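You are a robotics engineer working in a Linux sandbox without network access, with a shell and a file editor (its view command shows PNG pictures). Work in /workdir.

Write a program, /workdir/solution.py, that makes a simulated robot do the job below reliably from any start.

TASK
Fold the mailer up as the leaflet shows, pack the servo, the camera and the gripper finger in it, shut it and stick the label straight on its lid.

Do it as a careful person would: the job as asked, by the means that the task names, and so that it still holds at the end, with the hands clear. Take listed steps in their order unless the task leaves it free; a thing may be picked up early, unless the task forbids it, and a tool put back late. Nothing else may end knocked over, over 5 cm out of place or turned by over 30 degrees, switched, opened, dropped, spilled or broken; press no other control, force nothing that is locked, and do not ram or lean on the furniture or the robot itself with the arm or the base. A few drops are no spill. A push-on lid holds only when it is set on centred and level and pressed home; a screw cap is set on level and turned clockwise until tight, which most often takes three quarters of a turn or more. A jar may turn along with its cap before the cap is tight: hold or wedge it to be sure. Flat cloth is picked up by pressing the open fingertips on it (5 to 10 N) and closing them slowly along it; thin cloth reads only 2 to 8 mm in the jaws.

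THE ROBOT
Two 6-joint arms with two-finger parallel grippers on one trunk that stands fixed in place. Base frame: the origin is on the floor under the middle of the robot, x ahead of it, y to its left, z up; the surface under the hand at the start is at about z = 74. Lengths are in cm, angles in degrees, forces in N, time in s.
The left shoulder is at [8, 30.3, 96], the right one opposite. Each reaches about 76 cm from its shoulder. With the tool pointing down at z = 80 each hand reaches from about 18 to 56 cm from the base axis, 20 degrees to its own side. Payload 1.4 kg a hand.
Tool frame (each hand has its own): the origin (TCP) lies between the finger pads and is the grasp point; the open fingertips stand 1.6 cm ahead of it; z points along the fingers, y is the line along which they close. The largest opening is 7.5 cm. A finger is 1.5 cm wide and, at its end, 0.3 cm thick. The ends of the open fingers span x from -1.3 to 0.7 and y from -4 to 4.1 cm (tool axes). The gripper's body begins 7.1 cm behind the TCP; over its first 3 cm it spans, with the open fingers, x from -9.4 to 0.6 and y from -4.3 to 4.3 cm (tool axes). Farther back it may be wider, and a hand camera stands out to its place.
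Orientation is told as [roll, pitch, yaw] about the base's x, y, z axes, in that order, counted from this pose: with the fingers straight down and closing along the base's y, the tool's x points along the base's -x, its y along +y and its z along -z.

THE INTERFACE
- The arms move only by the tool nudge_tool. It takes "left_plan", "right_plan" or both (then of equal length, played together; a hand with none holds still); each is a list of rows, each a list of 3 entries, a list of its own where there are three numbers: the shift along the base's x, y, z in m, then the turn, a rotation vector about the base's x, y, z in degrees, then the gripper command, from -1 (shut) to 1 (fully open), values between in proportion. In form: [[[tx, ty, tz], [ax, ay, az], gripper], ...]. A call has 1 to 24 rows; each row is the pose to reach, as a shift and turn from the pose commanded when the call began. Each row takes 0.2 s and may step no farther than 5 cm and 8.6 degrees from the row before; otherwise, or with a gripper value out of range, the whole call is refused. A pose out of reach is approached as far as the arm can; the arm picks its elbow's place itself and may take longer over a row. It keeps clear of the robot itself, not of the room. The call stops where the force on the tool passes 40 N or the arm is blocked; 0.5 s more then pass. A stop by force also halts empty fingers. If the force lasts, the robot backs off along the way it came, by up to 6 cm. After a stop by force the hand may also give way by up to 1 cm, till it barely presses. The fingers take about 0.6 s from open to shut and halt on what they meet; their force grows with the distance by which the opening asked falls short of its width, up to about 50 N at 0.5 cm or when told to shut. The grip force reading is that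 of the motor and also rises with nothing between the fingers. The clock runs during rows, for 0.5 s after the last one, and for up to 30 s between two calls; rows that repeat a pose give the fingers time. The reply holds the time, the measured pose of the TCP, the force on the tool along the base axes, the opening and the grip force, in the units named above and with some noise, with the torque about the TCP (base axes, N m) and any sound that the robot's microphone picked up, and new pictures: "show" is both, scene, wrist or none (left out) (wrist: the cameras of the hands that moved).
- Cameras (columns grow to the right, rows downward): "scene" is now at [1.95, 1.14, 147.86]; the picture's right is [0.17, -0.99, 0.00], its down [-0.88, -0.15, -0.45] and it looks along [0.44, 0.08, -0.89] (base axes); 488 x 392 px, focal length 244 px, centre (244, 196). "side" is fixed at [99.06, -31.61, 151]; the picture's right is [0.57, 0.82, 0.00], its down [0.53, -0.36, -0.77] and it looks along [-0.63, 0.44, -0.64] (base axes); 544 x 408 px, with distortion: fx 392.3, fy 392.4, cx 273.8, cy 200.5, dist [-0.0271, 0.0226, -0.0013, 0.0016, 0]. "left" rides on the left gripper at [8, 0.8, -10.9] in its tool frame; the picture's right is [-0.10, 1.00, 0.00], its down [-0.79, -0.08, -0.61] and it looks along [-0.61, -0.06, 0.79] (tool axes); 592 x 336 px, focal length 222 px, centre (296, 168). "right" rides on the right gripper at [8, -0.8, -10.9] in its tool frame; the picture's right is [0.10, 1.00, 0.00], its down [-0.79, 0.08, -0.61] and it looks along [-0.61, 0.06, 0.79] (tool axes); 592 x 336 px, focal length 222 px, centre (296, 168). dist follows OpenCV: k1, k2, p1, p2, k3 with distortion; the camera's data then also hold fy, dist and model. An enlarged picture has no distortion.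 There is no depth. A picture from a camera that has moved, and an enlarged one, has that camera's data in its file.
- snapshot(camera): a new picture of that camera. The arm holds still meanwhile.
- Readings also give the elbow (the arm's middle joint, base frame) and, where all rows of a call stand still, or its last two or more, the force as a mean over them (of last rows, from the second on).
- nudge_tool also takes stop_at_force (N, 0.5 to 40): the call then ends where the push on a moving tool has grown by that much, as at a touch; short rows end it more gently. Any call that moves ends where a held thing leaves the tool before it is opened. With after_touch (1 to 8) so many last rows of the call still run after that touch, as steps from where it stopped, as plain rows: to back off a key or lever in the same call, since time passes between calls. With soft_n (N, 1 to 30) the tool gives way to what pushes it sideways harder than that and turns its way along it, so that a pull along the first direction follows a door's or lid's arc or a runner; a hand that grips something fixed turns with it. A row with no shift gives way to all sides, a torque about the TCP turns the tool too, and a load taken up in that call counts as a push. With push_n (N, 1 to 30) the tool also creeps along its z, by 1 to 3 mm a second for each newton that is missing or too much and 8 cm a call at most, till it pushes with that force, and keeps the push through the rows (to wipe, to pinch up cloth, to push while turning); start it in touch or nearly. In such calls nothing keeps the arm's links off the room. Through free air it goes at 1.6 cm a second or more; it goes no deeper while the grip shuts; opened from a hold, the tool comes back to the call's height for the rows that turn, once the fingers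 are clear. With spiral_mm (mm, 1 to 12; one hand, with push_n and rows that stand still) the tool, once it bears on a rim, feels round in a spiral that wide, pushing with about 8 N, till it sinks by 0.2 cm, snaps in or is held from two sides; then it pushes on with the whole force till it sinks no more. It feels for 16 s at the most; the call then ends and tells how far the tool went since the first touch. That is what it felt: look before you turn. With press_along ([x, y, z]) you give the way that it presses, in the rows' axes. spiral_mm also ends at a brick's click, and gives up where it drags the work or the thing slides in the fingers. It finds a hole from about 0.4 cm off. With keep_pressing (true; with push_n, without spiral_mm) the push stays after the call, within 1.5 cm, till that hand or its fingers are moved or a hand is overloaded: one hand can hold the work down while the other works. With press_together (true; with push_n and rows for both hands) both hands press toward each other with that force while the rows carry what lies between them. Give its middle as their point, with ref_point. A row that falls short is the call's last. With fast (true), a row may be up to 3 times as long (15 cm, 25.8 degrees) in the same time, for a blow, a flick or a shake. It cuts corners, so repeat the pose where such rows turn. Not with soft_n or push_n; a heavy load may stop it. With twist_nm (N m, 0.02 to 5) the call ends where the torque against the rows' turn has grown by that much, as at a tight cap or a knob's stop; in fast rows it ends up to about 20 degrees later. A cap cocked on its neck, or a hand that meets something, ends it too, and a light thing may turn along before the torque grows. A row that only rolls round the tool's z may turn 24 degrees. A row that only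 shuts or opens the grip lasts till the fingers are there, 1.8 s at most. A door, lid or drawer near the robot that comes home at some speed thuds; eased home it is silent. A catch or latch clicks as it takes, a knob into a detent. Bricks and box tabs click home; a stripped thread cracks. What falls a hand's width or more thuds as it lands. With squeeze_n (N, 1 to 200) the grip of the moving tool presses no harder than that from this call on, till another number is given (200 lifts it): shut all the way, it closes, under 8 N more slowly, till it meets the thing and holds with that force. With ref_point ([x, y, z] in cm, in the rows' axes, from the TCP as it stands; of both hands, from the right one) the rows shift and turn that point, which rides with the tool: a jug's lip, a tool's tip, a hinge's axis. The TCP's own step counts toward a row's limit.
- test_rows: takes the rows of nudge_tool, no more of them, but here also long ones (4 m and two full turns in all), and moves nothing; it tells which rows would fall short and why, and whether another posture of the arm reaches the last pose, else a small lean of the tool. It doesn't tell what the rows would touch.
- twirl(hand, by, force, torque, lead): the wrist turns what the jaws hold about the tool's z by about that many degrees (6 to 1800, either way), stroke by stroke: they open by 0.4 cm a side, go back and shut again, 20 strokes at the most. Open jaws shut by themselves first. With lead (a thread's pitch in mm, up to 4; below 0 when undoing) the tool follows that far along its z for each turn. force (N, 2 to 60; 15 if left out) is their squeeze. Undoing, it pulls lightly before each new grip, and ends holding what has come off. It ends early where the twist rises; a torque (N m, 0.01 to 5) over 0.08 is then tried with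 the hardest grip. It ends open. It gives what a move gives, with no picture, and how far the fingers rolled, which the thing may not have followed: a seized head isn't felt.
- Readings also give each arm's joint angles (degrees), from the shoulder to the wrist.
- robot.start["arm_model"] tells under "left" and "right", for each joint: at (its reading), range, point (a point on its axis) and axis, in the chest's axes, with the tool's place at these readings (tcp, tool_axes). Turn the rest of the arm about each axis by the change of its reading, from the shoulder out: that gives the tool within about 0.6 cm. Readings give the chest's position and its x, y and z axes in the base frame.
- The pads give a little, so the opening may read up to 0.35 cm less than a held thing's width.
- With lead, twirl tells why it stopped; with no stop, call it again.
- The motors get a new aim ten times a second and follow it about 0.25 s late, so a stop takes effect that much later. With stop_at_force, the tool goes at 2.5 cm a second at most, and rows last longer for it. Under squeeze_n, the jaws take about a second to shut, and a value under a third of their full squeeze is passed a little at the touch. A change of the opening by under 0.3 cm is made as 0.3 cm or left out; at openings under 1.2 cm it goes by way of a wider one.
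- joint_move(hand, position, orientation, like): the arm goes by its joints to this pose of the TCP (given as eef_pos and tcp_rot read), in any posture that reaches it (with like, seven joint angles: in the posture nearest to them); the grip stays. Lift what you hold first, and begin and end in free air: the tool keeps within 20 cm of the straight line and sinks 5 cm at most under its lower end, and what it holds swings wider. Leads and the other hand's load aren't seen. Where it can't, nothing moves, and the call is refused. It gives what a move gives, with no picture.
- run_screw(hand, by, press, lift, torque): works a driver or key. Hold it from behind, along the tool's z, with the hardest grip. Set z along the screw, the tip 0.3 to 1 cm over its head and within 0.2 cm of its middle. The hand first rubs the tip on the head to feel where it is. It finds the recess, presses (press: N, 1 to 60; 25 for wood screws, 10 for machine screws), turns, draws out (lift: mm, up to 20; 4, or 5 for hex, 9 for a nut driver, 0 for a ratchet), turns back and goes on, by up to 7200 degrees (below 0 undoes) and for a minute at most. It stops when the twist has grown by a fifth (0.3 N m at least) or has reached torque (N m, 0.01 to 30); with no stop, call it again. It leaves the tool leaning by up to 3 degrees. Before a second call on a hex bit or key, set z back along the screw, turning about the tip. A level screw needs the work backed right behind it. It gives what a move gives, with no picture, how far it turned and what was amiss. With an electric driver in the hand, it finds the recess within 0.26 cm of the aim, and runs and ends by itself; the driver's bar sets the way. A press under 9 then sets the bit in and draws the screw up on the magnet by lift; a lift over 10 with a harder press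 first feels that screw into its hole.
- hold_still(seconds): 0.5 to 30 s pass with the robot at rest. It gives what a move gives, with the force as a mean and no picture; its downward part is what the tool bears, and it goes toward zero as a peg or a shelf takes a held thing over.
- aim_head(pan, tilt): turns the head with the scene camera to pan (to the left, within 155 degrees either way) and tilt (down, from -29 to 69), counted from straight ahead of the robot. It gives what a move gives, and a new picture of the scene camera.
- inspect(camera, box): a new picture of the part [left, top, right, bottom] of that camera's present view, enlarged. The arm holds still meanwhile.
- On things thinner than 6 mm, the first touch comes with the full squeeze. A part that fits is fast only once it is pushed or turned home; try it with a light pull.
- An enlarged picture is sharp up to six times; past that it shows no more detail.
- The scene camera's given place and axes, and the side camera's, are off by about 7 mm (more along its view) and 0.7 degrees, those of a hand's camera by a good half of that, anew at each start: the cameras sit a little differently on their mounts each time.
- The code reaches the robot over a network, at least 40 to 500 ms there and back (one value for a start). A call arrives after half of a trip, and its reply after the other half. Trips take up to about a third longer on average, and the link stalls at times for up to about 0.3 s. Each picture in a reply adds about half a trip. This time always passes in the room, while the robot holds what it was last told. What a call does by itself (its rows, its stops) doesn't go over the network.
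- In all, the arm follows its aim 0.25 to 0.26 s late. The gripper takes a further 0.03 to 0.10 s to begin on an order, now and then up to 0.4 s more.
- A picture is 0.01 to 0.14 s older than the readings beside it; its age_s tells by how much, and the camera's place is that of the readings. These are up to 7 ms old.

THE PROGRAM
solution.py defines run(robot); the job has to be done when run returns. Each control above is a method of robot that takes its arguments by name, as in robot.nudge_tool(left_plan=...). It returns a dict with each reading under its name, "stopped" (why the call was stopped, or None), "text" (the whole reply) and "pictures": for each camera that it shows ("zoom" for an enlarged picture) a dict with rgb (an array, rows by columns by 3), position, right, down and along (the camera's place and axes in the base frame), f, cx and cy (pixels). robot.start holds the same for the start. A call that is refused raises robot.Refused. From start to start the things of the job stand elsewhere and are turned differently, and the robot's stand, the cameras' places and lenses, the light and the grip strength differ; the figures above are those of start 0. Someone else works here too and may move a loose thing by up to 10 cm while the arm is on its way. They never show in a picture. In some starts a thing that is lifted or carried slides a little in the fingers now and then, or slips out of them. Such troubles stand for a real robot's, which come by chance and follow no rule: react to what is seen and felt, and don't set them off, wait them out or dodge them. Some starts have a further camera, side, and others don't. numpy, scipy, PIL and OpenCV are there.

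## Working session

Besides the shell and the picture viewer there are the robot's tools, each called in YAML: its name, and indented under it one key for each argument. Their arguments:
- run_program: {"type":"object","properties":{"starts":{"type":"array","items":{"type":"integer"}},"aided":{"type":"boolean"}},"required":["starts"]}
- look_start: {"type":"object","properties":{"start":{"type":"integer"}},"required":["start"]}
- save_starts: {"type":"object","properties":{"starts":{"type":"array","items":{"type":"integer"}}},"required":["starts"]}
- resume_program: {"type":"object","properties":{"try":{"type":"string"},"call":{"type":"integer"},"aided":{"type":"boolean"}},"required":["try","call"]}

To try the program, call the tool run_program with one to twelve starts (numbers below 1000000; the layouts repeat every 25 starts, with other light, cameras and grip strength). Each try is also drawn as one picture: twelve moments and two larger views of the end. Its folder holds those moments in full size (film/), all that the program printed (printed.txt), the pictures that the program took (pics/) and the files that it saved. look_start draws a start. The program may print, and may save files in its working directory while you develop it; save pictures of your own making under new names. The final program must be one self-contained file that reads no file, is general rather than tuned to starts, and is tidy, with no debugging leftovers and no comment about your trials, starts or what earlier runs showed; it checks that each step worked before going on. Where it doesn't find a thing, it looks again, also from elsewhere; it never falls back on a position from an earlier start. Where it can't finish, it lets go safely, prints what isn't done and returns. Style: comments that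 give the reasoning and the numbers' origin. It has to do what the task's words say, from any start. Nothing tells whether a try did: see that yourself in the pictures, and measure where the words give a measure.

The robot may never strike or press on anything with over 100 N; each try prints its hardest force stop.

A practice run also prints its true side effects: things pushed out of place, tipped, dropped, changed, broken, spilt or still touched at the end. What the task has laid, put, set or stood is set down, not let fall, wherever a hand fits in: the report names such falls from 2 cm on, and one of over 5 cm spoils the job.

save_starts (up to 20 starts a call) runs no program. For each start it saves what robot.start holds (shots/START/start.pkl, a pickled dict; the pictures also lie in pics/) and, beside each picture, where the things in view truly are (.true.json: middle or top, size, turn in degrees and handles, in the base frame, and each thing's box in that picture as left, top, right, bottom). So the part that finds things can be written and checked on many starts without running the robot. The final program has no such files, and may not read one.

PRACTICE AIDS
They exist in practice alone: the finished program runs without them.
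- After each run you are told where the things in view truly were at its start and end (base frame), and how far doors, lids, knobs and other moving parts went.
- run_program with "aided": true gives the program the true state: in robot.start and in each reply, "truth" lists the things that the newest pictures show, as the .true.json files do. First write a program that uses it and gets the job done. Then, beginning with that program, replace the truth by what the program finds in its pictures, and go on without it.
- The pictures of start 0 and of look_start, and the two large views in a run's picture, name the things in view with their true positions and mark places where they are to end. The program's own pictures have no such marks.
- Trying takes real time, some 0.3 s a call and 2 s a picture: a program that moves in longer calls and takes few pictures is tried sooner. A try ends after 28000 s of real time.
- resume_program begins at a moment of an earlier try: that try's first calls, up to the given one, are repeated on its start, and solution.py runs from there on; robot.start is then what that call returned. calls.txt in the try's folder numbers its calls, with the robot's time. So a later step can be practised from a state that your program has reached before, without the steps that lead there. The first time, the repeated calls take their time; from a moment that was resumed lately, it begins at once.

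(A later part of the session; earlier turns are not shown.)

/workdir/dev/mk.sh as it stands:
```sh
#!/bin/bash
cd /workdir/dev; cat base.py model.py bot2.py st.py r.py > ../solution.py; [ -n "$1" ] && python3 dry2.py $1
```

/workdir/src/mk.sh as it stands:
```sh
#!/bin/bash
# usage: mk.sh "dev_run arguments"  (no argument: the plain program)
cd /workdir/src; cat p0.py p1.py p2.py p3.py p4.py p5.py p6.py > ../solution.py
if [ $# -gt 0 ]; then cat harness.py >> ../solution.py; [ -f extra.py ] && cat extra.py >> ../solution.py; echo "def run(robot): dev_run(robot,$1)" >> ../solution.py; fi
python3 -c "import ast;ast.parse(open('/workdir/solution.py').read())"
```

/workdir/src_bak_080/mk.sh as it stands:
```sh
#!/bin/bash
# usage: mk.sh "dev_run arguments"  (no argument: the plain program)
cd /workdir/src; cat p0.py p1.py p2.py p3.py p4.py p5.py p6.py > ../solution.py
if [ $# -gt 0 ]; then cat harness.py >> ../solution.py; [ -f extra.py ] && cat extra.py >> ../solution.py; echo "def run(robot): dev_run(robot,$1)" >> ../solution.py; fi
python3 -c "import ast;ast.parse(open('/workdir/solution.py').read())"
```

```bash
cd /workdir && cat src/p4.py
```

```text
# ---------------------------------------------------------------- handling the spares

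# Where each spare is packed: its u, and the ways to hold it as (turned about, lean, v of the
# fingertips). With these leans the wide side of the fingers just passes the back wall and
# their straight side the front wall, and each spare stays 2 cm clear of the tuck flap's way.
BERTHS = {'servo': (-4.8, [(0, 22, -1.2), (180, 29, -0.1), (0, 29, -0.2), (0, 16, -2), (180, 36, 1.4)]),
          'camera': (0.6, [(about_face, n, v) for n, v in ((22, -1.2), (29, -0.2), (16, -2)) for about_face in (0, 180)]),
          'gripper finger': (5.2, [(0, 20, -1.6), (0, 15, -2), (180, 39, 2.2)])}
OVER_WALL = 11       # the walls are 7.1 high, and a spare that tips in the fingers hangs 3.5 lower
GRIP_LEVEL = 0.45    # of the fingertips over what the spare lies on


def grip_frame(name, frame, about_face):
    """A frame at the place to grip a spare, with v along its length."""
    return frame @ flat(*SPARES[name]['grips'][about_face // 180], about_face - 90, 0)


def over(frame, near, gap, z=0, v=0, push=0):
    """The left hand z above the grip at `frame`."""
    return aim(frame, [0, v, GRIP_LEVEL + z], lean('left', 0, near), gap, [0, 0, -push])


class Carrier(Bench):
    """Takes up spares with the left hand and sets them down."""

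    held = None    # the spare in the left hand: its name, where it was gripped and the hand's lean

    def grips(self, name, frame, ways, slack=0):
        """Those of the ways (turned about, lean, ...) in which the hand gets at a spare at `frame`."""
        heights = self.heights(0.5, set(self.spares) - {name}, slack=slack)
        gap = SPARES[name]['width'] + 3.2
        for way in ways:
            G = grip_frame(name, frame, way[0])
            if self.fits('left', [over(G, way[1], gap), over(G, way[1], gap, 7)], heights):
                yield way

    def packing_grip(self, name, frame):
        return next(self.grips(name, frame, BERTHS[name][1]), None)

    def take(self, name, way, wary=True):
        """Grips a spare and lifts it 3.5 cm; False if it lies elsewhere than was thought."""
        about_face, near = way[:2]
        width = SPARES[name]['width']

        def hover(z, gap=width + 3.2):
            return over(grip_frame(name, self.spares[name], about_face), near, gap, z)

        def still_there():
            was = self.spares[name]
            score, seen = spot_spare(self.snap('left'), name, was[:2, 3] - 9, was[:2, 3] + 9)
            if score > SURE and apart(seen, was)[0] < 2:
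                # The hand's own camera tells the place better, the scene camera the direction.
                self.spares[name] = flat(*place(seen)[:2], place(was)[2])
            return not wary or score > 1.5 and apart(seen, was)[0] < 2

        self.go(left=[hover(13), hover(7)], step=4.5, swing=8, hold=1)
        if still_there():
            self.go(left=hover(2.8), hold=1)
            if still_there():
                self.go(left=hover(0), step=1, trim=0.8)
                self.go(left=hover(0, 0), hold=5, trim=0.3, options=dict(squeeze_n=30))
                if 1.2 < self.arms.gap('left') < width + 1:
                    self.held = name, grip_frame(name, self.spares[name], about_face), near
                    self.carry(hover(3.5, 0), step=1.5)
                    return True
                self.go(left=hover(0), hold=2, options=dict(squeeze_n=200))
        self.go(left=hover(13))
        self.park('left')
        before = self.spares[name]
        self.find_spare(name, before[:2, 3])
        return wary and apart(before, self.spares[name])[0] < 1 and self.take(name, way, wary=False)

    def carry(self, path, **how):
        self.go(left=path, carrying=True, **how)
        if self.arms.gap('left') < 1.2:
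            raise Dropped(f'the {self.held[0]} slipped out')

    def set_down(self, G, near):
        """Lowers what is held till it bears on the ground, lets go and rises."""
        self.carry(over(G, near, 0, 1.5), step=2)
        self.carry(over(G, near, 0, 0, push=3), step=0.5, trim=0.8, hold=1)
        gap = self.arms.gap('left') + 1.1
        self.go(left=over(G, near, gap), hold=2, trim=0.01, options=dict(squeeze_n=200))
        self.held = None
        self.go(left=over(G, near, gap, 3), step=1.5)
        return gap

    def put_back(self):
        """Returns a spare that is still in the hand to where it was taken."""
        if self.held and self.arms.gap('left') > 1.2:
            _, G, near = self.held
            now = self.arms.aim['left']
            level = max(3.5, OVER_WALL * (norm(now.T[:2, 3] - self.M[:2, 3]) < 15))
            self.carry([now.but(max(0, TABLE + 2 + level - now.T[2, 3]) * Z), over(G, near, 0, level)])
            self.set_down(G, near)
        self.held = None

    def set_aside(self, name, keep_out):
        """Moves a spare to the nearest free place outside `keep_out` where it can be taken for packing."""
        taken = (self.heights(1.5, set(self.spares) - {name}) > 0) | keep_out | footprint(self.M, OUTLINES, 2)
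        others = [frame[:3, 3] for other, frame in self.spares.items() if other != name]
        # Beyond y = 22 the hand stays clear of the wings of the upright lid.
        spots = [flat(x, y, yaw) for x in np.arange(max(self.edge + 6, 29), 60, 2) for y in range(22, 62, 2)
                 for yaw in (0, 30, -30) if min(norm(vec(x, y, TABLE) - p) for p in others) > 8]
        spots = [F for F in spots if not (taken & footprint(F, SPARES[name]['outline'], 0.5)).any()]
        spots.sort(key=lambda F: apart(F, self.spares[name])[0] + 0.2 * abs(place(F)[2]) + 0.5 * abs(F[0, 3] - 42))
        ways = [(about_face, near) for near in (20, 8, -5, 33, -17, -27, 41) for about_face in (0, 180)]
        # Where a spare lies hard by the leaflet, the fingers may brush that.
        for way in itertools.chain(*(self.grips(name, self.spares[name], ways, slack) for slack in (0, 2, 4))):
            for spot in spots[:60]:
                spot = spot @ flat(0, 0, way[0], 0)
                if any(self.grips(name, spot, [way])) and self.packing_grip(name, spot):
                    if self.take(name, way):
                        G = grip_frame(name, spot, way[0])
                        self.carry(over(G, way[1], 0, 3.5), swing=8)
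                        gap = self.set_down(G, way[1])
                        self.spares[name] = spot
                        self.go(left=over(G, way[1], gap, 12), step=4.5)
                    return
        raise Failed(f'there is no way to move the {name} aside')


# ---------------------------------------------------------------- laying the blank straight

HUB = vec(0, 4.5, 0)    # the blank needs the least room when it turns about this point


class Dragger(Carrier):
    """Slides the flat blank under two pressing fingertips to where both hands can fold it."""

    work = None

    def choose_work_place(self):
        """Straight before the robot, as far aside as the feeder and the leaflet demand.

        The finger that lifts the front wall needs 15.5 cm of table before the floor's middle,
        and the hands reach 31 cm to each side when they lift the inner walls.
        """
        blocked = self.heights(0.5, (), mailer=False) > 0

        def cost(W):
            room = footprint(W, OUTLINES + [box(-31, 31, -2, 10), box(-27.5, 27.5, -14, 10)])
            return (room & blocked)[:, int(self.edge / ROOM.cell):].sum() + abs(W[1, 3] - np.clip(self.M[1, 3], -2, 2))

        self.work = min((flat(max(38.5, self.edge + 15.5), y, -90) for y in range(-4, 12)), key=cost)

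    def route(self):
        """Frames from the blank to the work place, by the detour that passes things best."""
        blocked = self.heights(1.5, (), mailer=False) > 0
        spares = [footprint(frame, SPARES[name]['outline'], 1.5) for name, frame in self.spares.items()]
        start, end = apply(self.M, HUB), apply(self.work, HUB)
        twist = wrap(place(self.work)[2] - place(self.M)[2])
        routes = []
        for angle in (twist, twist - 360 * np.sign(twist)) if abs(twist) > 110 else (twist,):
            for detour in itertools.product(range(-9, 10, 3), range(-15, 16, 3), [0]):
                count = int(max(abs(angle) / 5, (norm(end - start) + 2 * norm(detour)) / 2, 2))
                frames = []
                for share in np.linspace(0, 1, count + 1):
                    hub = start + share * (end - start) + np.array(detour) * min(1, 4 * share, 4 - 4 * share)
                    frames.append(flat(*hub[:2], place(self.M)[2] + share * angle) @ pose(-HUB))
                points = np.vstack([apply(F, EDGE_POINT[::2]) for F in frames[1:]])
                hubs = np.array([apply(F, HUB)[0] for F in frames])
                # The hub must stay well on the table and within the hands' reach.
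                stray = np.clip(self.edge + 12 - hubs, 0, None).max() + np.clip(hubs - 54, 0, None).max()
                cost = (3 * ROOM.at(blocked, points).sum() + 12 * sum(ROOM.at(s, points).any() for s in spares)
                        + 20 * stray + 1.5 * norm(detour) + abs(angle) / 6)
                routes.append((cost, frames))
        return min(routes, key=lambda route: route[0])[1]

    def pressing(self, hand, frame, point, z=0, push=(0, 0, 0)):
        """Shut fingertips on a point of the blank, leaning toward the shoulder as the distance asks."""
        spot = apply(frame, point)
        away = self.from_shoulder(hand, spot)
        radial = flat(*spot[:2], heading(away) - 90)
        tilt = np.clip(12 + 2.4 * (norm(away) - 46), 12, 39)
        return aim(radial, [0, 0, CARD + z], lean(hand, 0, tilt), 0, radial[:3, :3].T @ push)

    def holds(self, frames, heights):
        """Two points on the card, far apart, that the hands can follow through these frames."""
        middle = frames[len(frames) // 2]
        card = grown((~footprint(middle, OUTLINES, 0.5)).astype(np.uint8), 4) == 0
        hub = apply(middle, HUB)
        options = itertools.product((0, 4, 8), (13, 11, 9.5), (0, 20, -20, 40, -40))
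        for pull, half, slant in sorted(options, key=lambda o: o[0] - 2 * o[1] + abs(o[2]) / 8):
            centre = hub + pull * unit(vec(36, 0, TABLE) - hub + 1e-3 * U)
            spots = {h: centre + SIDE[h] * half * vec(sin(slant), -cos(slant), 0) for h in HANDS}
            points = {h: apply(inv(middle), spot) for h, spot in spots.items()}
            goals = {h: [self.pressing(h, F, points[h]) for F in (frames[0], middle, frames[-1])] for h in HANDS}
            gaps = [cdist(apply(a.T, hand_points(0)), apply(b.T, hand_points(0))).min() for a, b in zip(*goals.values())]
            if (all(ROOM.at(card, spot) for spot in spots.values()) and min(gaps) > 4
                    and all(goal.T[0, 3] > self.edge + 2 for h in HANDS for goal in goals[h])
                    and all(self.fits(h, goals[h], heights) for h in HANDS)):
                return points
        return None

    def stroke(self, route):
        """Drags the blank along the route, by up to 70 degrees."""
        heights = self.heights(1, mailer=False)
        count = max(i for i in range(len(route)) if abs(wrap(place(route[1])[2] - place(route[0])[2])) * i <= 70)
        while (points := self.holds(route[:count + 1], heights)) is None:
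            count = int(count * 0.7)
            if not count:
                raise Failed('the hands find no hold on the blank')
        self.go(**{h: [self.pressing(h, self.M, points[h], z) for z in (13, 3)] for h in HANDS}, step=4.5, swing=8)
        before = self.M
        if not (self.look() and apart(before, self.M)[0] > 2):
            # 4 N on each finger grip the card; its drag on the table is about 0.6 of that.
            self.go(**{h: self.pressing(h, route[0], points[h], 0, -4 * Z) for h in HANDS}, step=0.8)
            paths = {h: [self.pressing(h, F, p, 0, 2.4 * unit(apply(F, p) - apply(last, p) + 1e-6) - 4 * Z)
                         for last, F in zip(route, route[1:count + 1])] for h, p in points.items()}
            self.go(**paths, step=2.4, ramp=5, hold=1)
            self.M = route[count]
        self.go(**{h: [self.pressing(h, self.M, points[h], z) for z in (0.3, 11)] for h in HANDS}, step=4, ramp=5)

    def lay_straight(self):
        self.choose_work_place()
        zone = footprint(self.work, OUTLINES + [box(-29, 29, -2, 4)], 1.5)
        for _ in range(14):
            # What is left then is made up when both hands hold the blank by its inner walls.
            there = max(np.divide(apart(self.M, self.work), (3, 8))) < 1
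            route = [self.M] if there else self.route()
            swept = np.any([zone] + [footprint(F, OUTLINES, 1) for F in route], 0)
            in_way = [n for n, F in self.spares.items() if (footprint(F, SPARES[n]['outline']) & swept).any()]
            if in_way:
                self.set_aside(max(in_way, key=lambda n: self.spares[n][1, 3]), swept)
            elif there:
                return
            else:
                self.stroke(route)
                self.look()
        raise Failed('the blank does not come to the work place')

    def calibrate_in_place(self):
        """Measures anew where the work is done; touching the blank tells the hands' height best."""
        def finger(hand, u, v, z, push=0):
            return self.at([SIDE[hand] * u, v, CARD + z], lean(hand, 8), 0, [0, 0, -push])

        touches = []
        self.approach(lambda: {h: finger(h, 21, 0, 12) for h in HANDS}, step=4.5, swing=8)
        for spot in ((21, 0), (12.5, 1), (12, -9)):
            self.both(finger, [(*spot, 3), (*spot, 1.3)], step=4)
            self.both(finger, [(*spot, 0), (*spot, 0, 5)], step=0.5, hold=1)
            touches += [(h, self.arms.angles(h), self.arms.read(h)) for h in HANDS]
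            self.both(finger, [(*spot, 0.3), (*spot, 3)], ramp=5)
        self.both(finger, [(16, -6, 13)], step=4.5)
        self.calibrate(self.work, touches)
```

```bash
cd /workdir && cat src/p2.py
```

```text
# ---------------------------------------------------------------- the mailer's shape

CARD = 0.28    # its thickness


def box(u0, u1, v0, v1):
    return [(u0, v0), (u1, v0), (u1, v1), (u0, v1)]


def cut_panels():
    """name: (parent, a point on the crease, the crease's axis, outline), measured on the blank."""
    def mirrored(half):
        return half + [(-u, v) for u, v in half[::-1]]

    panels = {
        'floor': (None, None, None, box(-9.83, 9.83, -6.15, 6.15)),
        'front': ('floor', (0, -6.15), (-1, 0),
                  mirrored([(9.49, -6.15), (9.49, -12.97), (1.1, -12.97), (0.78, -12.2), (0.1, -11.87)])),
        'back': ('floor', (0, 6.15), (1, 0), box(-9.49, 9.49, 6.15, 12.95)),
        'lid': ('back', (0, 12.95), (1, 0), box(-8.72, 8.72, 12.95, 24.89)),
        'flap': ('lid', (0, 24.89), (1, 0),
                 mirrored([(8.22, 24.89), (8.22, 28.8), (7.92, 29.93), (7.1, 30.75), (6, 31.05)]))}
    ear = [(9.49, 6.45), (14.9, 6.45), (15.28, 6.85), (15.28, 11.17), (12.75, 12.52), (9.49, 12.78)]
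    wing = [(8.72, 13.2), (10, 13.45), (11.3, 14.15), (12.4, 15.05), (13.6, 16.6), (14.6, 18.2),
            (14.6, 22.15), (8.72, 24.2)]
    inner = [(17.31, 5.9), (24, 5.55), (24, 4.4), (24.25, 4.2), (24.25, 2.2), (24, 2)]
    for hand, s in SIDE.items():
        for name, parent, crease, outline in (
                ('front ear', 'front', 9.49, [(u, -v) for u, v in ear]),
                ('back ear', 'back', 9.49, ear),
                ('wing', 'lid', 8.72, wing),
                ('wall', 'floor', 9.83, box(9.83, 16.64, -6.28, 6.28)),
                ('rim', f'{hand} wall', 16.64, box(16.64, 17.31, -5.9, 5.9)),
                ('inner', f'{hand} rim', 17.31, inner + [(u, -v) for u, v in inner[::-1]])):
            panels[f'{hand} {name}'] = parent, (s * crease, 0), (0, -s), [(s * u, v) for u, v in outline]
    return panels


PANELS = cut_panels()
OUTLINES = [np.array(panel[3], float) for panel in PANELS.values()]


def folded(M, folds):
    """The frames of all panels, for a floor at M and creases bent by `folds`."""
    frames = {}
    for name, (parent, point, axis, _) in PANELS.items():
        frames[name] = M if parent is None else frames[parent]
        if folds.get(name):
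            frames[name] = frames[name] @ about(vec(*point, CARD / 2), vec(*axis, 0), folds[name])
    return np.array(list(frames.values()))


def along_edges(outlines, spacing=0.6):
    """Points along the outlines' longer edges: the outline's number, the point, the edge's way."""
    found = []
    for i, outline in enumerate(outlines):
        for a, b in zip(outline, np.roll(outline, -1, 0)):
            length = norm(b - a)
            if length > 0.9:
                found += [(i, *(a + s * unit(b - a)), 0, *unit(b - a), 0)
                          for s in np.linspace(0.3, length - 0.3, int(length / spacing))]
    found = np.array(found)
    return found[:, 0].astype(int), found[:, 1:4], found[:, 4:]


EDGE_PANEL, EDGE_POINT, EDGE_WAY = along_edges(OUTLINES)


def carried(frames, panel, points):
    return np.einsum('nij,nj->ni', frames[panel, :3, :3], points) + frames[panel, :3, 3]


def raised(outline, z):
    return np.c_[outline, np.full(len(outline), z)]


def paint(image, corners, value=1):
    """Fills a polygon whose corners are given in pixels from the picture's corner."""
    cv2.fillPoly(image, [np.round(np.clip(corners - 0.5, -4000, 4000) * 16).astype(np.int32)], value, shift=4)


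# ---------------------------------------------------------------- pictures

class View:
    """A picture, with colours evened out by the green table top, and its camera's pose."""

    def __init__(self, picture):
        self.given = pose(picture['position'], np.c_[picture['right'], picture['down'], picture['along']])
        self.T, self.f, self.centre = self.given, picture['f'], vec(picture['cx'], picture['cy'])
        rgb = cv2.GaussianBlur(picture['rgb'].astype(np.float32), (0, 0), 0.7) + 4
        red, blue = rgb[..., 0] / rgb[..., 1], rgb[..., 2] / rgb[..., 1]
        top = (red < 0.92) & (red > 0.72) & (blue < 0.97) & (blue > 0.76) & (rgb[..., 1] > 50)
        # In neutral light the top has 0.83 of its green in red and 0.86 in blue; card 1.2 and 0.75.
        known = top.mean() > 0.02
        self.red = red * (0.83 / np.median(red[top]) if known else 1)
        self.blue = blue * (0.86 / np.median(blue[top]) if known else 1)
        self.light = rgb[..., 1] / (np.median(rgb[..., 1][top]) if known else 130)

    def project(self, points, T=None):
        seen = apply(inv(self.T if T is None else T), points)
        return seen[..., :2] / np.maximum(seen[..., 2:], 1) * self.f + self.centre

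    def on_level(self, pixels, z):
        """Where the rays through these pixels meet the level z."""
        rays = np.insert((pixels - self.centre) / self.f, 2, 1, axis=-1) @ self.T[:3, :3].T
        return self.T[:3, 3] + rays * (z - self.T[2, 3]) / np.minimum(rays[..., 2:], -0.05)

    def sample(self, image, pixels, order=1):
        return map_coordinates(image, [pixels[..., 1] - 0.5, pixels[..., 0] - 0.5], order=order, cval=np.nan)

    def colours(self, pixels=None):
        """Masks by colour; bounds lie midway between the colours, grey being (1, 1)."""
        red, blue, light = (c if pixels is None else self.sample(c, pixels)
                            for c in (self.red, self.blue, self.light))
        grey = (red > 0.92) & (red < 1.12) & (blue > 0.9)
        return {'seen': ~np.isnan(red),
                'table': (red < 0.92) & (red > 0.7) & (blue < 0.96) & (light > 0.4),
                'card': (red > 1.1) & (red < 1.55) & (blue < 0.88) & (blue > 0.55) & (light > 0.15),
                'yellow': (red > 1) & (red < 1.45) & (blue < 0.55) & (light > 0.5),
                'orange': (red > 1.55) & (light > 0.25),
                'silver': grey & (light > 0.6),
                'white': grey & (light > 1.05),
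                'dark': light < 0.55}

    def from_above(self, chart):
        return self.colours(self.project(chart.points()))

    def silhouette(self, frames):
        shape = np.zeros(self.red.shape, np.uint8)
        for T, outline in zip(frames, OUTLINES):
            for z in (0, CARD):
                paint(shape, self.project(apply(T, raised(outline, z))))
        return shape.astype(np.float32)

    def fingertip(self, guess):
        """The apex of a dark finger that rises from below within 16 pixels of the guess."""
        u, v = np.round(guess).astype(int) - 16
        window = self.light[v:v + 40, u:u + 33]
        behind, finger = np.median(window[:5]), np.percentile(window[-10:], 15)
        if behind < 1.8 * finger:
            return None
        parts = cv2.connectedComponents((window < (behind + finger) / 2).astype(np.uint8))[1]
        rows, columns = np.nonzero(parts == np.bincount(parts[-1][parts[-1] > 0], minlength=2).argmax())
        top = rows.min()
        pointed = top >= 3 and (rows < top + 4).sum() <= 30
        return vec(u + columns[rows < top + 3].mean() + 0.5, v + top) if pointed else None

    def card_edges(self, frames, reach):
        """Where the mailer's outline passes from card to table, within `reach` pixels.

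        Gives the panel and the point on it, the pixel found and the outline's normal there.
        """
        shape = self.silhouette(frames)
        low, high, ahead = (self.project(carried(frames, EDGE_PANEL, EDGE_POINT + d))
                            for d in (0, CARD * Z, 0.05 * EDGE_WAY))
        normal = (ahead - low)[:, ::-1] * [-1, 1]
        normal /= np.linalg.norm(normal, axis=1)[:, None] + 1e-9
        mid = (low + high) / 2
        margin = 3 + np.abs(((high - low) * normal).sum(1))[:, None] / 2
        normal[self.sample(shape, mid + margin * normal) > 0.5] *= -1
        upper = ((high - low) * normal).sum(1) > 0
        pixel = np.where(upper[:, None], high, low)
        outer = (self.sample(shape, pixel - 3 * normal) > 0.5)
        for d in (2, 3.5, 5):
            outer &= self.sample(shape, pixel + d * normal) < 0.5
        which = np.flatnonzero(outer)
        steps = np.arange(-reach - 3, reach + 3.01, 0.5)
        line = pixel[which, None] + steps[:, None] * normal[which, None]
        colour = self.colours(line)
        # A crossing has card 3 px on its inner side and table 3 px on its outer side.
        crossing = colour['card'][:, :-12] & colour['table'][:, 12:]
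        green = 1 / (1 + self.sample(self.red, line))
        found, offset = [], []
        for i in np.flatnonzero(crossing.any(1)):
            ks = np.flatnonzero(crossing[i])
            run = min(np.split(ks, np.flatnonzero(np.diff(ks) > 1) + 1), key=lambda r: abs(steps[r + 6].mean()))
            k = run[len(run) // 2]
            ramp = green[i, k:k + 13]
            found.append(which[i])
            offset.append(steps[k] + 0.5 * (np.clip((ramp[-1] - ramp) / (ramp[-1] - ramp[0]), 0, 1).sum() - 0.5))
        point = EDGE_POINT[found] + CARD * Z * upper[found, None]
        return EDGE_PANEL[found], point, pixel[found] + np.array(offset)[:, None] * normal[found], normal[found]

    def edge_errors(self, edges, frames, T=None):
        panel, point, pixel, normal = edges
        return ((self.project(carried(frames, panel, point), T) - pixel) * normal).sum(1)


class Chart:
    """A level grid in the base frame; its columns run along x and its rows along y."""

    def __init__(self, low, high, cell, z=TABLE):
        self.low, self.cell, self.z = np.array(low, float), cell, z
        self.shape = tuple(np.round((np.array(high) - self.low) / cell).astype(int)[::-1])

    def points(self):
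        rows, columns = np.indices(self.shape)
        return np.dstack([*np.moveaxis(self.point(np.dstack([columns, rows]) + 0.5), 2, 0),
                          np.full(self.shape, self.z)])

    def point(self, pixel):
        return self.low + np.array(pixel) * self.cell

    def pixel(self, point):
        return (np.array(point)[..., :2] - self.low) / self.cell

    def at(self, image, point):
        pixel = np.clip(self.pixel(point).astype(int), 0, np.array(self.shape[::-1]) - 1)
        return image[pixel[..., 1], pixel[..., 0]]


def stamp(outlines, yaw, cell, half, smear=(0, 0)):
    """Outlines turned by yaw, drawn about the middle of a square of 2 * half + 1 cells."""
    image = np.zeros((2 * half + 1,) * 2, np.uint8)
    for share in np.linspace(0, 1, 1 + int(norm(smear) / cell)):
        for outline in outlines:
            paint(image, (np.array(outline) @ turn(Z, yaw)[:2, :2].T + share * np.array(smear)) / cell + half + 0.5)
    return image.astype(np.float32)


def grown(image, cells):
    return cv2.dilate(image, cv2.getStructuringElement(cv2.MORPH_ELLIPSE, (2 * cells + 1,) * 2))


def overlap(mask, template):
    """At each cell, the share of the template that falls on the mask when centred there."""
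    return cv2.filter2D(mask.astype(np.float32), -1, template / template.sum(), borderType=cv2.BORDER_CONSTANT)


def best_match(chart, yaws, score_at):
    """The best score over all cells and yaws, and the frame that has it."""
    best = -np.inf, None
    for yaw in yaws:
        _, score, _, cell = cv2.minMaxLoc(score_at(yaw))
        if score > best[0]:
            best = score, flat(*chart.point(np.array(cell) + 0.5), yaw)
    return best


def spot_mailer(view, M, folds, turns, reach):
    """The mailer to about a centimetre, within `reach` of M: card in its outline, table around it."""
    outlines = [(apply(inv(M), view.on_level(view.project(apply(T, raised(outline, CARD))), TABLE)))[:, :2]
                for T, outline in zip(folded(M, folds), OUTLINES)]
    chart = Chart(M[:2, 3] - reach - 35, M[:2, 3] + reach + 35, 0.7)
    colour = view.from_above(chart)
    too_far = np.abs(chart.points() - M[:3, 3])[..., :2].max(2) > reach

    def score_at(yaw):
        inside = stamp(outlines, yaw, chart.cell, 60)
        return (overlap(colour['card'], inside) - 2 * overlap(colour['table'], inside)
                + overlap(colour['table'], grown(inside, 3) - inside) - too_far)

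    return best_match(chart, place(M)[2] + np.array(turns), score_at)


def likeliest_folds(view, M, folds, loose):
    """Scans the loose creases (name: lowest, highest) for the angles whose outline fits best.

    Where card hides behind card several angles fit alike: then the expected one stays.
    """
    colour = view.colours()
    area = (norm(view.T[:3, 3] - M[:3, 3]) / view.f) ** 2    # of a pixel, in square cm
    weights = area * (colour['card'].astype(np.float32) - colour['table'])
    expected = [folds.get(name, 0) for name in loose]

    def score(angles):
        covered = np.vdot(view.silhouette(folded(M, {**folds, **dict(zip(loose, angles))})), weights)
        return covered - 0.04 * np.abs(np.subtract(angles, expected)).sum()

    choices = [[angle, *range(low, high + 1, 6)] for angle, (low, high) in zip(expected, loose.values())]
    return {**folds, **dict(zip(loose, max(itertools.product(*choices), key=score)))}


def fit_mailer(view, M, folds, loose=(), reaches=(12, 6, 3, 2.5)):
    """Fits the floor's place, and the creases named in `loose`, to the outline.

    Gives the frame, all creases and the number of outline points that agree to a pixel.
    """
    spread = vec(1.5, 1.5, 5, *[3] * len(loose))

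    def state(x):
        bends = {name: folds.get(name, 0) + more for name, more in zip(loose, x[3:])}
        return flat(*(place(M) + x[:3])), {**folds, **bends}

    def errors(x):
        return np.r_[view.edge_errors(edges, folded(*state(x))), x / spread]

    x = np.zeros(len(spread))
    for reach in reaches:
        edges = view.card_edges(folded(*state(x)), reach)
        x = least_squares(errors, x, loss='cauchy', f_scale=max(0.6, reach / 4), x_scale=spread, max_nfev=12).x
    return *state(x), int((np.abs(errors(x)[:-len(x)]) < 1).sum())


def nudged(x):
    return pose(x[:3], from_rotvec(x[3:]))


def fit_robot(models, scene, shots, touches, M):
    """Fits the arms, the cameras' mounts and the blank to pictures of the flat blank.

    shots holds (hand, joint angles, tool pose as read, opening, view). The open fingertips
    in these pictures tie each hand's camera to its tool. touches holds (hand, joint angles,
    tool pose as read) with the fingertips on the blank. Gives the arms, the mounts, the
    blank and, for each picture, the number of outline points that agree.
    """
    # How far each may be off: six joints, the arm's foot and the camera, for each hand; then
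    # the scene camera and the blank. These are the stated errors of readings and mounts.
    spread = vec(*([1.2, 1.2, 1.2, 2.5, 2.5, 4] + [0.7] * 3 + [0.4] * 9) * 2, *[0.7] * 6, 3, 3, 5, 0.05)
    views = [scene] + [shot[-1] for shot in shots]
    unbend = [inv(models[hand].forward(q)) for hand, q, *_ in shots]
    fingertips = [(hand, q, inv(models[hand].forward(q)) @ read @ pose(TIP)) for hand, q, read in touches]
    tips = []
    for hand, _, read, gap, view in shots:
        for s in (-1, 1):
            apex = apply(read, [0.51, s * (gap / 2 + 0.2), 1.49])    # the corner that the camera sees
            pixel = view.fingertip(view.project(apex, view.given))
            if pixel is not None:
                tips.append((hand, view, apex, pixel))

    def state(x):
        chain, mount = {}, {'scene': nudged(x[36:42])}
        for hand, y in zip(HANDS, x[:36].reshape(2, 18)):
            foot = pose(models[hand].point[0])
            chain[hand], mount[hand] = models[hand].bent(y[:6], foot @ nudged(y[6:12]) @ inv(foot)), nudged(y[12:])
        tools = [chain[hand].forward(q) @ back for (hand, q, *_), back in zip(shots, unbend)]
        cameras = [scene.given @ mount['scene']]
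        cameras += [fix @ view.given @ mount[hand] for fix, (hand, *_, view) in zip(tools, shots)]
        return chain, mount, flat(*(place(M) + x[42:45]), TABLE + x[45]), cameras, tools

    def errors(x):
        chain, mount, blank, cameras, tools = state(x)
        frames = folded(blank, {})
        outline = [v.edge_errors(e, frames, T) for v, e, T in zip(views, edges, cameras)]
        fingers = [1.5 * (view.project(apex, view.given @ mount[hand]) - pixel) for hand, view, apex, pixel in tips]
        # The tool is read to within some millimetres.
        shifts = [apply(fix, shot[2][:3, 3]) - shot[2][:3, 3] for fix, shot in zip(tools, shots)]
        levels = vec(*((chain[hand].forward(q) @ tip)[2, 3] for hand, q, tip in fingertips)) - TABLE - CARD
        # A picture's points err together, so that the known spreads weigh as much as 9 of them.
        return outline + fingers + shifts + [20 * levels, 3 * x / spread]

    x = np.zeros(len(spread))
    for reach in (36, 24, 12, 6, 3):
        blank, cameras = state(x)[2:4]
        for view, T in zip(views, cameras):
            view.T = T
        edges = [view.card_edges(folded(blank, {}), reach) for view in views]
        x = least_squares(lambda y: np.concatenate(errors(y)), x, x_scale=spread, loss='soft_l1',
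                          f_scale=max(0.7, reach / 6), max_nfev=8).x
    return *state(x)[:3], [int((np.abs(e) < 2).sum()) for e in errors(x)[:len(views)]]


# ---------------------------------------------------------------- the spares and the label

def disc(x, y, radius):
    return [(x + radius * cos(a), y + radius * sin(a)) for a in range(0, 360, 30)]


# Each spare lies 1.8 high, with x along its length. All is measured in pictures from above:
# its outline, its colours, the marks on its top, where to grip it (and turned about), its width there.
SPARE_HEIGHT = 1.8
SPARES = {
    'servo': dict(outline=[box(-1.95, 1.95, -2.1, 1.2), box(-2.7, 2.7, 0.2, 0.5), box(0.7, 1.3, 1.2, 2)],
                  colours=('dark', 'yellow'), mark=('yellow', [box(-1.5, 1.5, -2, 0.3)]),
                  grips=((-0.9, -0.45), (-0.8, -0.45)), width=3.3),
    'camera': dict(outline=[box(-3.25, 3.25, -1.55, 1.55)],
                   colours=('silver',), mark=('dark', [disc(-2.05, 0, 0.7), disc(2.05, 0, 0.7)]),
                   grips=((-1.3, 0), (1.3, 0)), width=3.1),
    'gripper finger': dict(outline=[[(-4, -1.2), (4, -1.4), (4, -0.7), (-1.7, 1.45), (-4, 1.45)]],
                           colours=('orange',), mark=('orange', [box(-3.9, -1.7, -1.1, 1.35)]),
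                           grips=((-2.85, 0.1), (-2.35, 0.1)), width=2.65)}
SURE, LIKELY = 2.9, 2.2                # scores of spot_spare; a spare in plain sight gets 3.4
LABEL_LEVEL = TABLE + 7.5
LABEL = box(-3, 3, -4, 4)             # its free end, at -y, overhangs the feeder
FEEDER = box(-6, 6, -1.7, 10.2)       # in the label's frame


def spot_spare(view, name, low, high):
    """A spare's frame and its score, from 0 to about 4: a coarse search, then a fine one."""
    spare = SPARES[name]
    yaws = range(0, 360, 12)
    for cell in (0.3, 0.1):
        chart = Chart(low, high, cell, TABLE + SPARE_HEIGHT)
        colour = view.from_above(chart)
        ground = colour['table'] | colour['card']
        own = np.any([colour[c] for c in spare['colours']], 0)
        # Seen from above at the level of its top, its sides stretch toward the camera.
        camera = view.T[:3, 3] - vec(*(np.add(low, high) / 2), TABLE)
        smear = camera[:2] / camera[2] * SPARE_HEIGHT

        def score_at(yaw):
            half = int(7.5 / cell)
            top, whole = (stamp(spare['outline'], yaw, cell, half, s) for s in ((0, 0), smear))
            return (overlap(own, top) + overlap(colour[spare['mark'][0]], stamp(spare['mark'][1], yaw, cell, half))
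                    - overlap(ground, whole) + 2 * overlap(ground, grown(whole, round(0.6 / cell)) - whole))

        score, frame = best_match(chart, yaws, score_at)
        low, high, yaws = frame[:2, 3] - 8, frame[:2, 3] + 8, place(frame)[2] + np.r_[-14:15:2, 166:195:2]
    return score, frame


def spot_label(view, low, high):
    """The label's frame on its feeder, to half a centimetre, and its score, from 0 to about 2."""
    chart = Chart(low, high, 0.4, LABEL_LEVEL)
    colour = view.from_above(chart)

    def score_at(yaw):
        label, feeder = (stamp([outline], yaw, chart.cell, 32) for outline in (LABEL, FEEDER))
        return overlap(colour['white'], label) + overlap(colour['dark'] | ~colour['white'] & ~colour['table']
                                                         & ~colour['card'] & colour['seen'], feeder * (1 - label))

    score, frame = best_match(chart, range(0, 360, 6), score_at)
    return score, pose([0, 0, LABEL_LEVEL - TABLE]) @ frame


def fit_label(view, frame, rise):
    """Fits a label's frame to its bright edge; its height may be off by about `rise`.

    Also gives the share of its edge that agrees to 1.5 pixels.
    """
    _, point, way = along_edges([np.array(LABEL, float)], 0.3)
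    spread = vec(1, 1, 8, rise)

    def state(x):
        return pose(frame[:3, 3] + x[[0, 1, 3]], turn(Z, x[2]) @ frame[:3, :3])

    def errors(x):
        return np.r_[((view.project(apply(state(x), point)) - edge) * normal).sum(1)[clear], x / spread]

    x = np.zeros(4)
    bright = np.nan_to_num(view.light * np.minimum(view.blue, 1))
    for reach in (0.9, 0.5, 0.3):
        pixel, ahead, outside = (view.project(apply(state(x), point + d))
                                 for d in (0, 0.05 * way, reach * np.cross(way, Z)))
        normal = (ahead - pixel)[:, ::-1] * [-1, 1]
        normal /= np.linalg.norm(normal, axis=1)[:, None]
        steps = np.linspace(-1, 1, 41)
        line = pixel[:, None] + steps[:, None] * (outside - pixel)[:, None]
        profile = np.nan_to_num(view.sample(bright, line))
        fall = np.clip(profile[:, :-1] - profile[:, 1:], 0, None) ** 3
        clear = profile[:, :20].max(1) > 1.25 * profile[:, 20:].min(1)
        edge = ((line[:, 1:] + line[:, :-1]) / 2 * fall[..., None]).sum(1) / (fall.sum(1)[:, None] + 1e-12)
        x = least_squares(errors, x, loss='cauchy', f_scale=4 * reach, x_scale=spread).x
    return state(x), (np.abs(errors(x)[:-4]) < 1.5).sum() / len(point)


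def spot_held_label(view, frame):
    """fit_label for a label that may lie 2 cm and 24 degrees from `frame`."""
    inside = raised(list(itertools.product(np.linspace(-2.7, 2.7, 7), np.linspace(-1, 3.7, 6))), 0)

    def whiteness(F):
        return view.colours(view.project(apply(F, inside)))['silver'].mean()

    guesses = [pose(frame[:3, 3] + u * frame[:3, 0] + v * frame[:3, 1], turn(Z, yaw) @ frame[:3, :3])
               for u, v, yaw in itertools.product(np.linspace(-2, 2, 9), (0, -0.7, 0.7, -1.4), range(-24, 25, 8))]
    guesses.sort(key=lambda F: 0.002 * apart(F, frame)[1] + 0.02 * apart(F, frame)[0] - whiteness(F))
    return max((fit_label(view, F, 0.003) for F in guesses[:3]), key=lambda fit: fit[1])
```

```bash
cd /workdir/src && python3 dry.py "[10]" -v -u 5 2>&1 | tail -40; diff <(sed -n '/def raise_front_wall/,/def fold_front_ear/p' ../src_bak_080/p5.py) <(sed -n '/def raise_front_wall/,/def fold_front_ear/p' p5.py)
```

```text
#### layout 10
  = measuring the blank 0 0
  = finding the things 1 2
  = laying the blank straight 1 2
   stroke [ 32.6   8.5 -93. ] -> [ 38.5   6.  -90. ]
   11 [r fa-right wall 0.3] [r fb-right wall 0.2]
  = bending the inner walls 17 27
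   27 [r fa-floor 0.1] [r fb-floor 0.0]
   28 [l fb-left inner 0.3] [r fa-floor 0.0] [r fb-floor 0.0] [l fa-left inner 0.2]
   29 [r fa-floor 0.0] [r fb-floor 0.0]
   32 [l fa-floor 0.0] [l fb-floor 0.1]
   33 [l fa-floor 0.0] [l fb-floor 0.1] [r fa-right inner 0.2] [r fb-right inner 0.3]
   34 [l fa-floor 0.0] [l fb-floor 0.1]
  = raising the front wall 35 67
   36 [hands cam-body 1.7]
   38 [l fa-floor 0.0] [hands cam-body 2.5] [l fa-back 0.0] [l fb-floor 0.0] [l body-table 0.2] [l body-left back ear 0.1]
   39 [hands cam-fb 2.3] [l body-table -2.1] [l fa-left back ear 0.1] [l fb-floor 0.0] [l body-left back ear 0.1] [l fa-floor 0.1] [l body-left wall 0.1] [hands cam-fa 2.0] [l fa-left wall 0.1] [hands body-fb 1.6] [l fa-left front ear 0.0] [l fb-left wall 0.1] [l body-floor 0.1]
   40 [hands cam-body 2.1] [l body-table -2.1] [l fa-left front ear 0.0] [l fb-left wall 0.1] [l body-floor 0.1] [hands cam-fa 2.6] [l fa-left wall 0.1] [l body-left wall 0.0] [l fa-floor 0.1] [l fb-floor 0.1]
   41 [hands cam-fa 2.5] [l body-table -1.5] [l fa-left wall 0.0] [l fb-floor 0.1] [l body-left wall 0.1] [hands cam-fb 2.9] [l body-left back ear 0.1]
   42 [l body-table 0.2] [l fa-left wall 0.0] [l fb-floor 0.0] [l body-left back ear 0.1]
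   43 [hands cam-fb 2.6] [l body-table -0.8] [l fa-left back ear 0.1] [l fb-floor 0.1] [l body-left back ear 0.1] [hands cam-fa 2.2] [l fa-back 0.1] [l fb-back 0.1] [l body-left wall 0.1] [l fa-left wall 0.0]
   44 [l body-table -0.7] [l fa-left wall 0.0] [l fb-floor 0.1] [l body-left wall 0.1] [l body-left back ear 0.1] [l fb-back 0.1]
   45 [l body-table -0.5] [l fa-left wall 0.0] [l fb-floor 0.0] [l body-left wall 0.1] [l fa-floor 0.1] [l body-left back ear 0.1] [l fa-back 0.1] [l fb-back 0.1]
   46 [l fa-floor 0.1] [l fb-floor 0.1]
   ok 46 94 work [ 38.5   6.  -90. ]
3,4c3,4
<         def holder(z=CARD, push=(0, 0, 0)):
<             return self.at([-2.5, 3, z], lean('left', 30), 0, push)
---
>         def holder(z=CARD, push=0):
>             return self.on_floor('left', 3, z, push)
21,22c21
<             """The holder leans against most of the push, or its soft arm would give way."""
<             self.go(right=path, left=[holder().but(push=-20 * Z - 0.8 * a.push * [1, 1, 0]) for a in path], **how)
---
>             self.against('right', path, holder(push=20), **how)
28c27
<             self.go(left=[holder(CARD, -2 * Z), holder(CARD, -20 * Z)], right=edge(-14.2, 0, (0, -2.5)), step=0.5, ramp=3)
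---
>             self.go(left=[holder(push=2), holder(push=20)], right=edge(-14.2, 0, (0, -2.5)), step=0.5, ramp=3)
```

```bash
cd /workdir/src && ./mk.sh "tries=3" && ctx() { :; }; grep -n "MAI(" /workdir/runs/081_start121/log.txt | sed -n 1,200p | cut -c1-200 | tail -12
```

```text
232:228 _go  l[-10.1,4.1,3.5] e[0.1,0,0] F[0,-1,2] g0.90  MAI(39.8,-1.4,0.3,-91,t1) Lt=91 Li=90 
233:229 _go  l[-9.7,-3.3,7.4] e[-0.2,-0.1,0.3] F[-3,-6,25] g1.52  MAI(39.5,-1.5,0.2,-93) 
238:233 _go  l[-9.7,-1.0,4.5] e[-0.2,0,0] F[-2,-4,1] g0.88 r[9.8,-1.0,4.5] e[0.3,0,0] F[2,-2,1] g0.85  MAI(44.5,-1.3,0.2,-91) 
253:247 _go  l[-17.1,-2.3,4.0] e[-0.1,-0.2,-0.3] F[1,3,-1] g3.55  MAI(42.3,-4.2,0.1,-80) SER(42.0,15.3,4.5,-179,t1) 
255:249 _go  l[-4.8,-0.8,3.8] e[0,-0.1,0.1] F[0,-2,1] g3.55  MAI(41.1,-5.9,0.1,-77) SER(39.6,-0.5,4.4,-168,t1) 
256:250 _go  l[-4.9,-0.4,2.2] e[-0.1,-0.3,0] F[0,0,0] g3.55  MAI(40.8,-5.1,0.1,-79) SER(40.0,-0.3,2.7,-169,t1) 
257:251 _go  l[-5.0,-0.2,0.7] e[-0.2,-0.1,0] F[0,-1,6] g3.55  MAI(40.7,-4.6,0.1,-81) SER(40.2,-0.2,1.2,-169,t1) 
258:252 _go  l[-4.7,0,0.8] e[0.1,0.1,0.1] F[-1,-1,1] g4.65  MAI(40.8,-4.2,0.1,-82) 
296:288 _go  l[5.2,-1.6,1.0] e[0,0,0.3] F[-3,-1,1] g3.65  MAI(40.6,-4.6,0.1,-81) 
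311:299 _go  l[-8.9,-2.3,10.9] e[-0.5,0,0.2] F[-1,-1,5] g0.20 r[8.7,-2.3,11.0] e[0.2,0,0.3] F[2,0,2] g0.20  MAI(41.0,-4.6,0.2,-80) GRI(42.0,-9.8,1.2,9) 
329:317 _go  r[11.6,-3.3,19.7] e[0,0,0] F[1,2,-1] g1.40  MAI(40.7,-5.3,0.1,-81) SER(40.3,-0.8,1.2,-170) CAM(40.7,-5.9,1.2,8) GRI(41.7,-10.5,1.2,7) Rw=53 Lw=64 
339:328 _go  r[8.1,-3.6,19.2] e[-0.2,-0.2,0] F[0,-2,0] g00  MAI(41.2,-5.1,0.1,-78) SER(40.5,-0.7,1.2,-168) CAM(41.1,-5.8,1.2,10) GRI(42.3,-10.4,1.2,9) 
```

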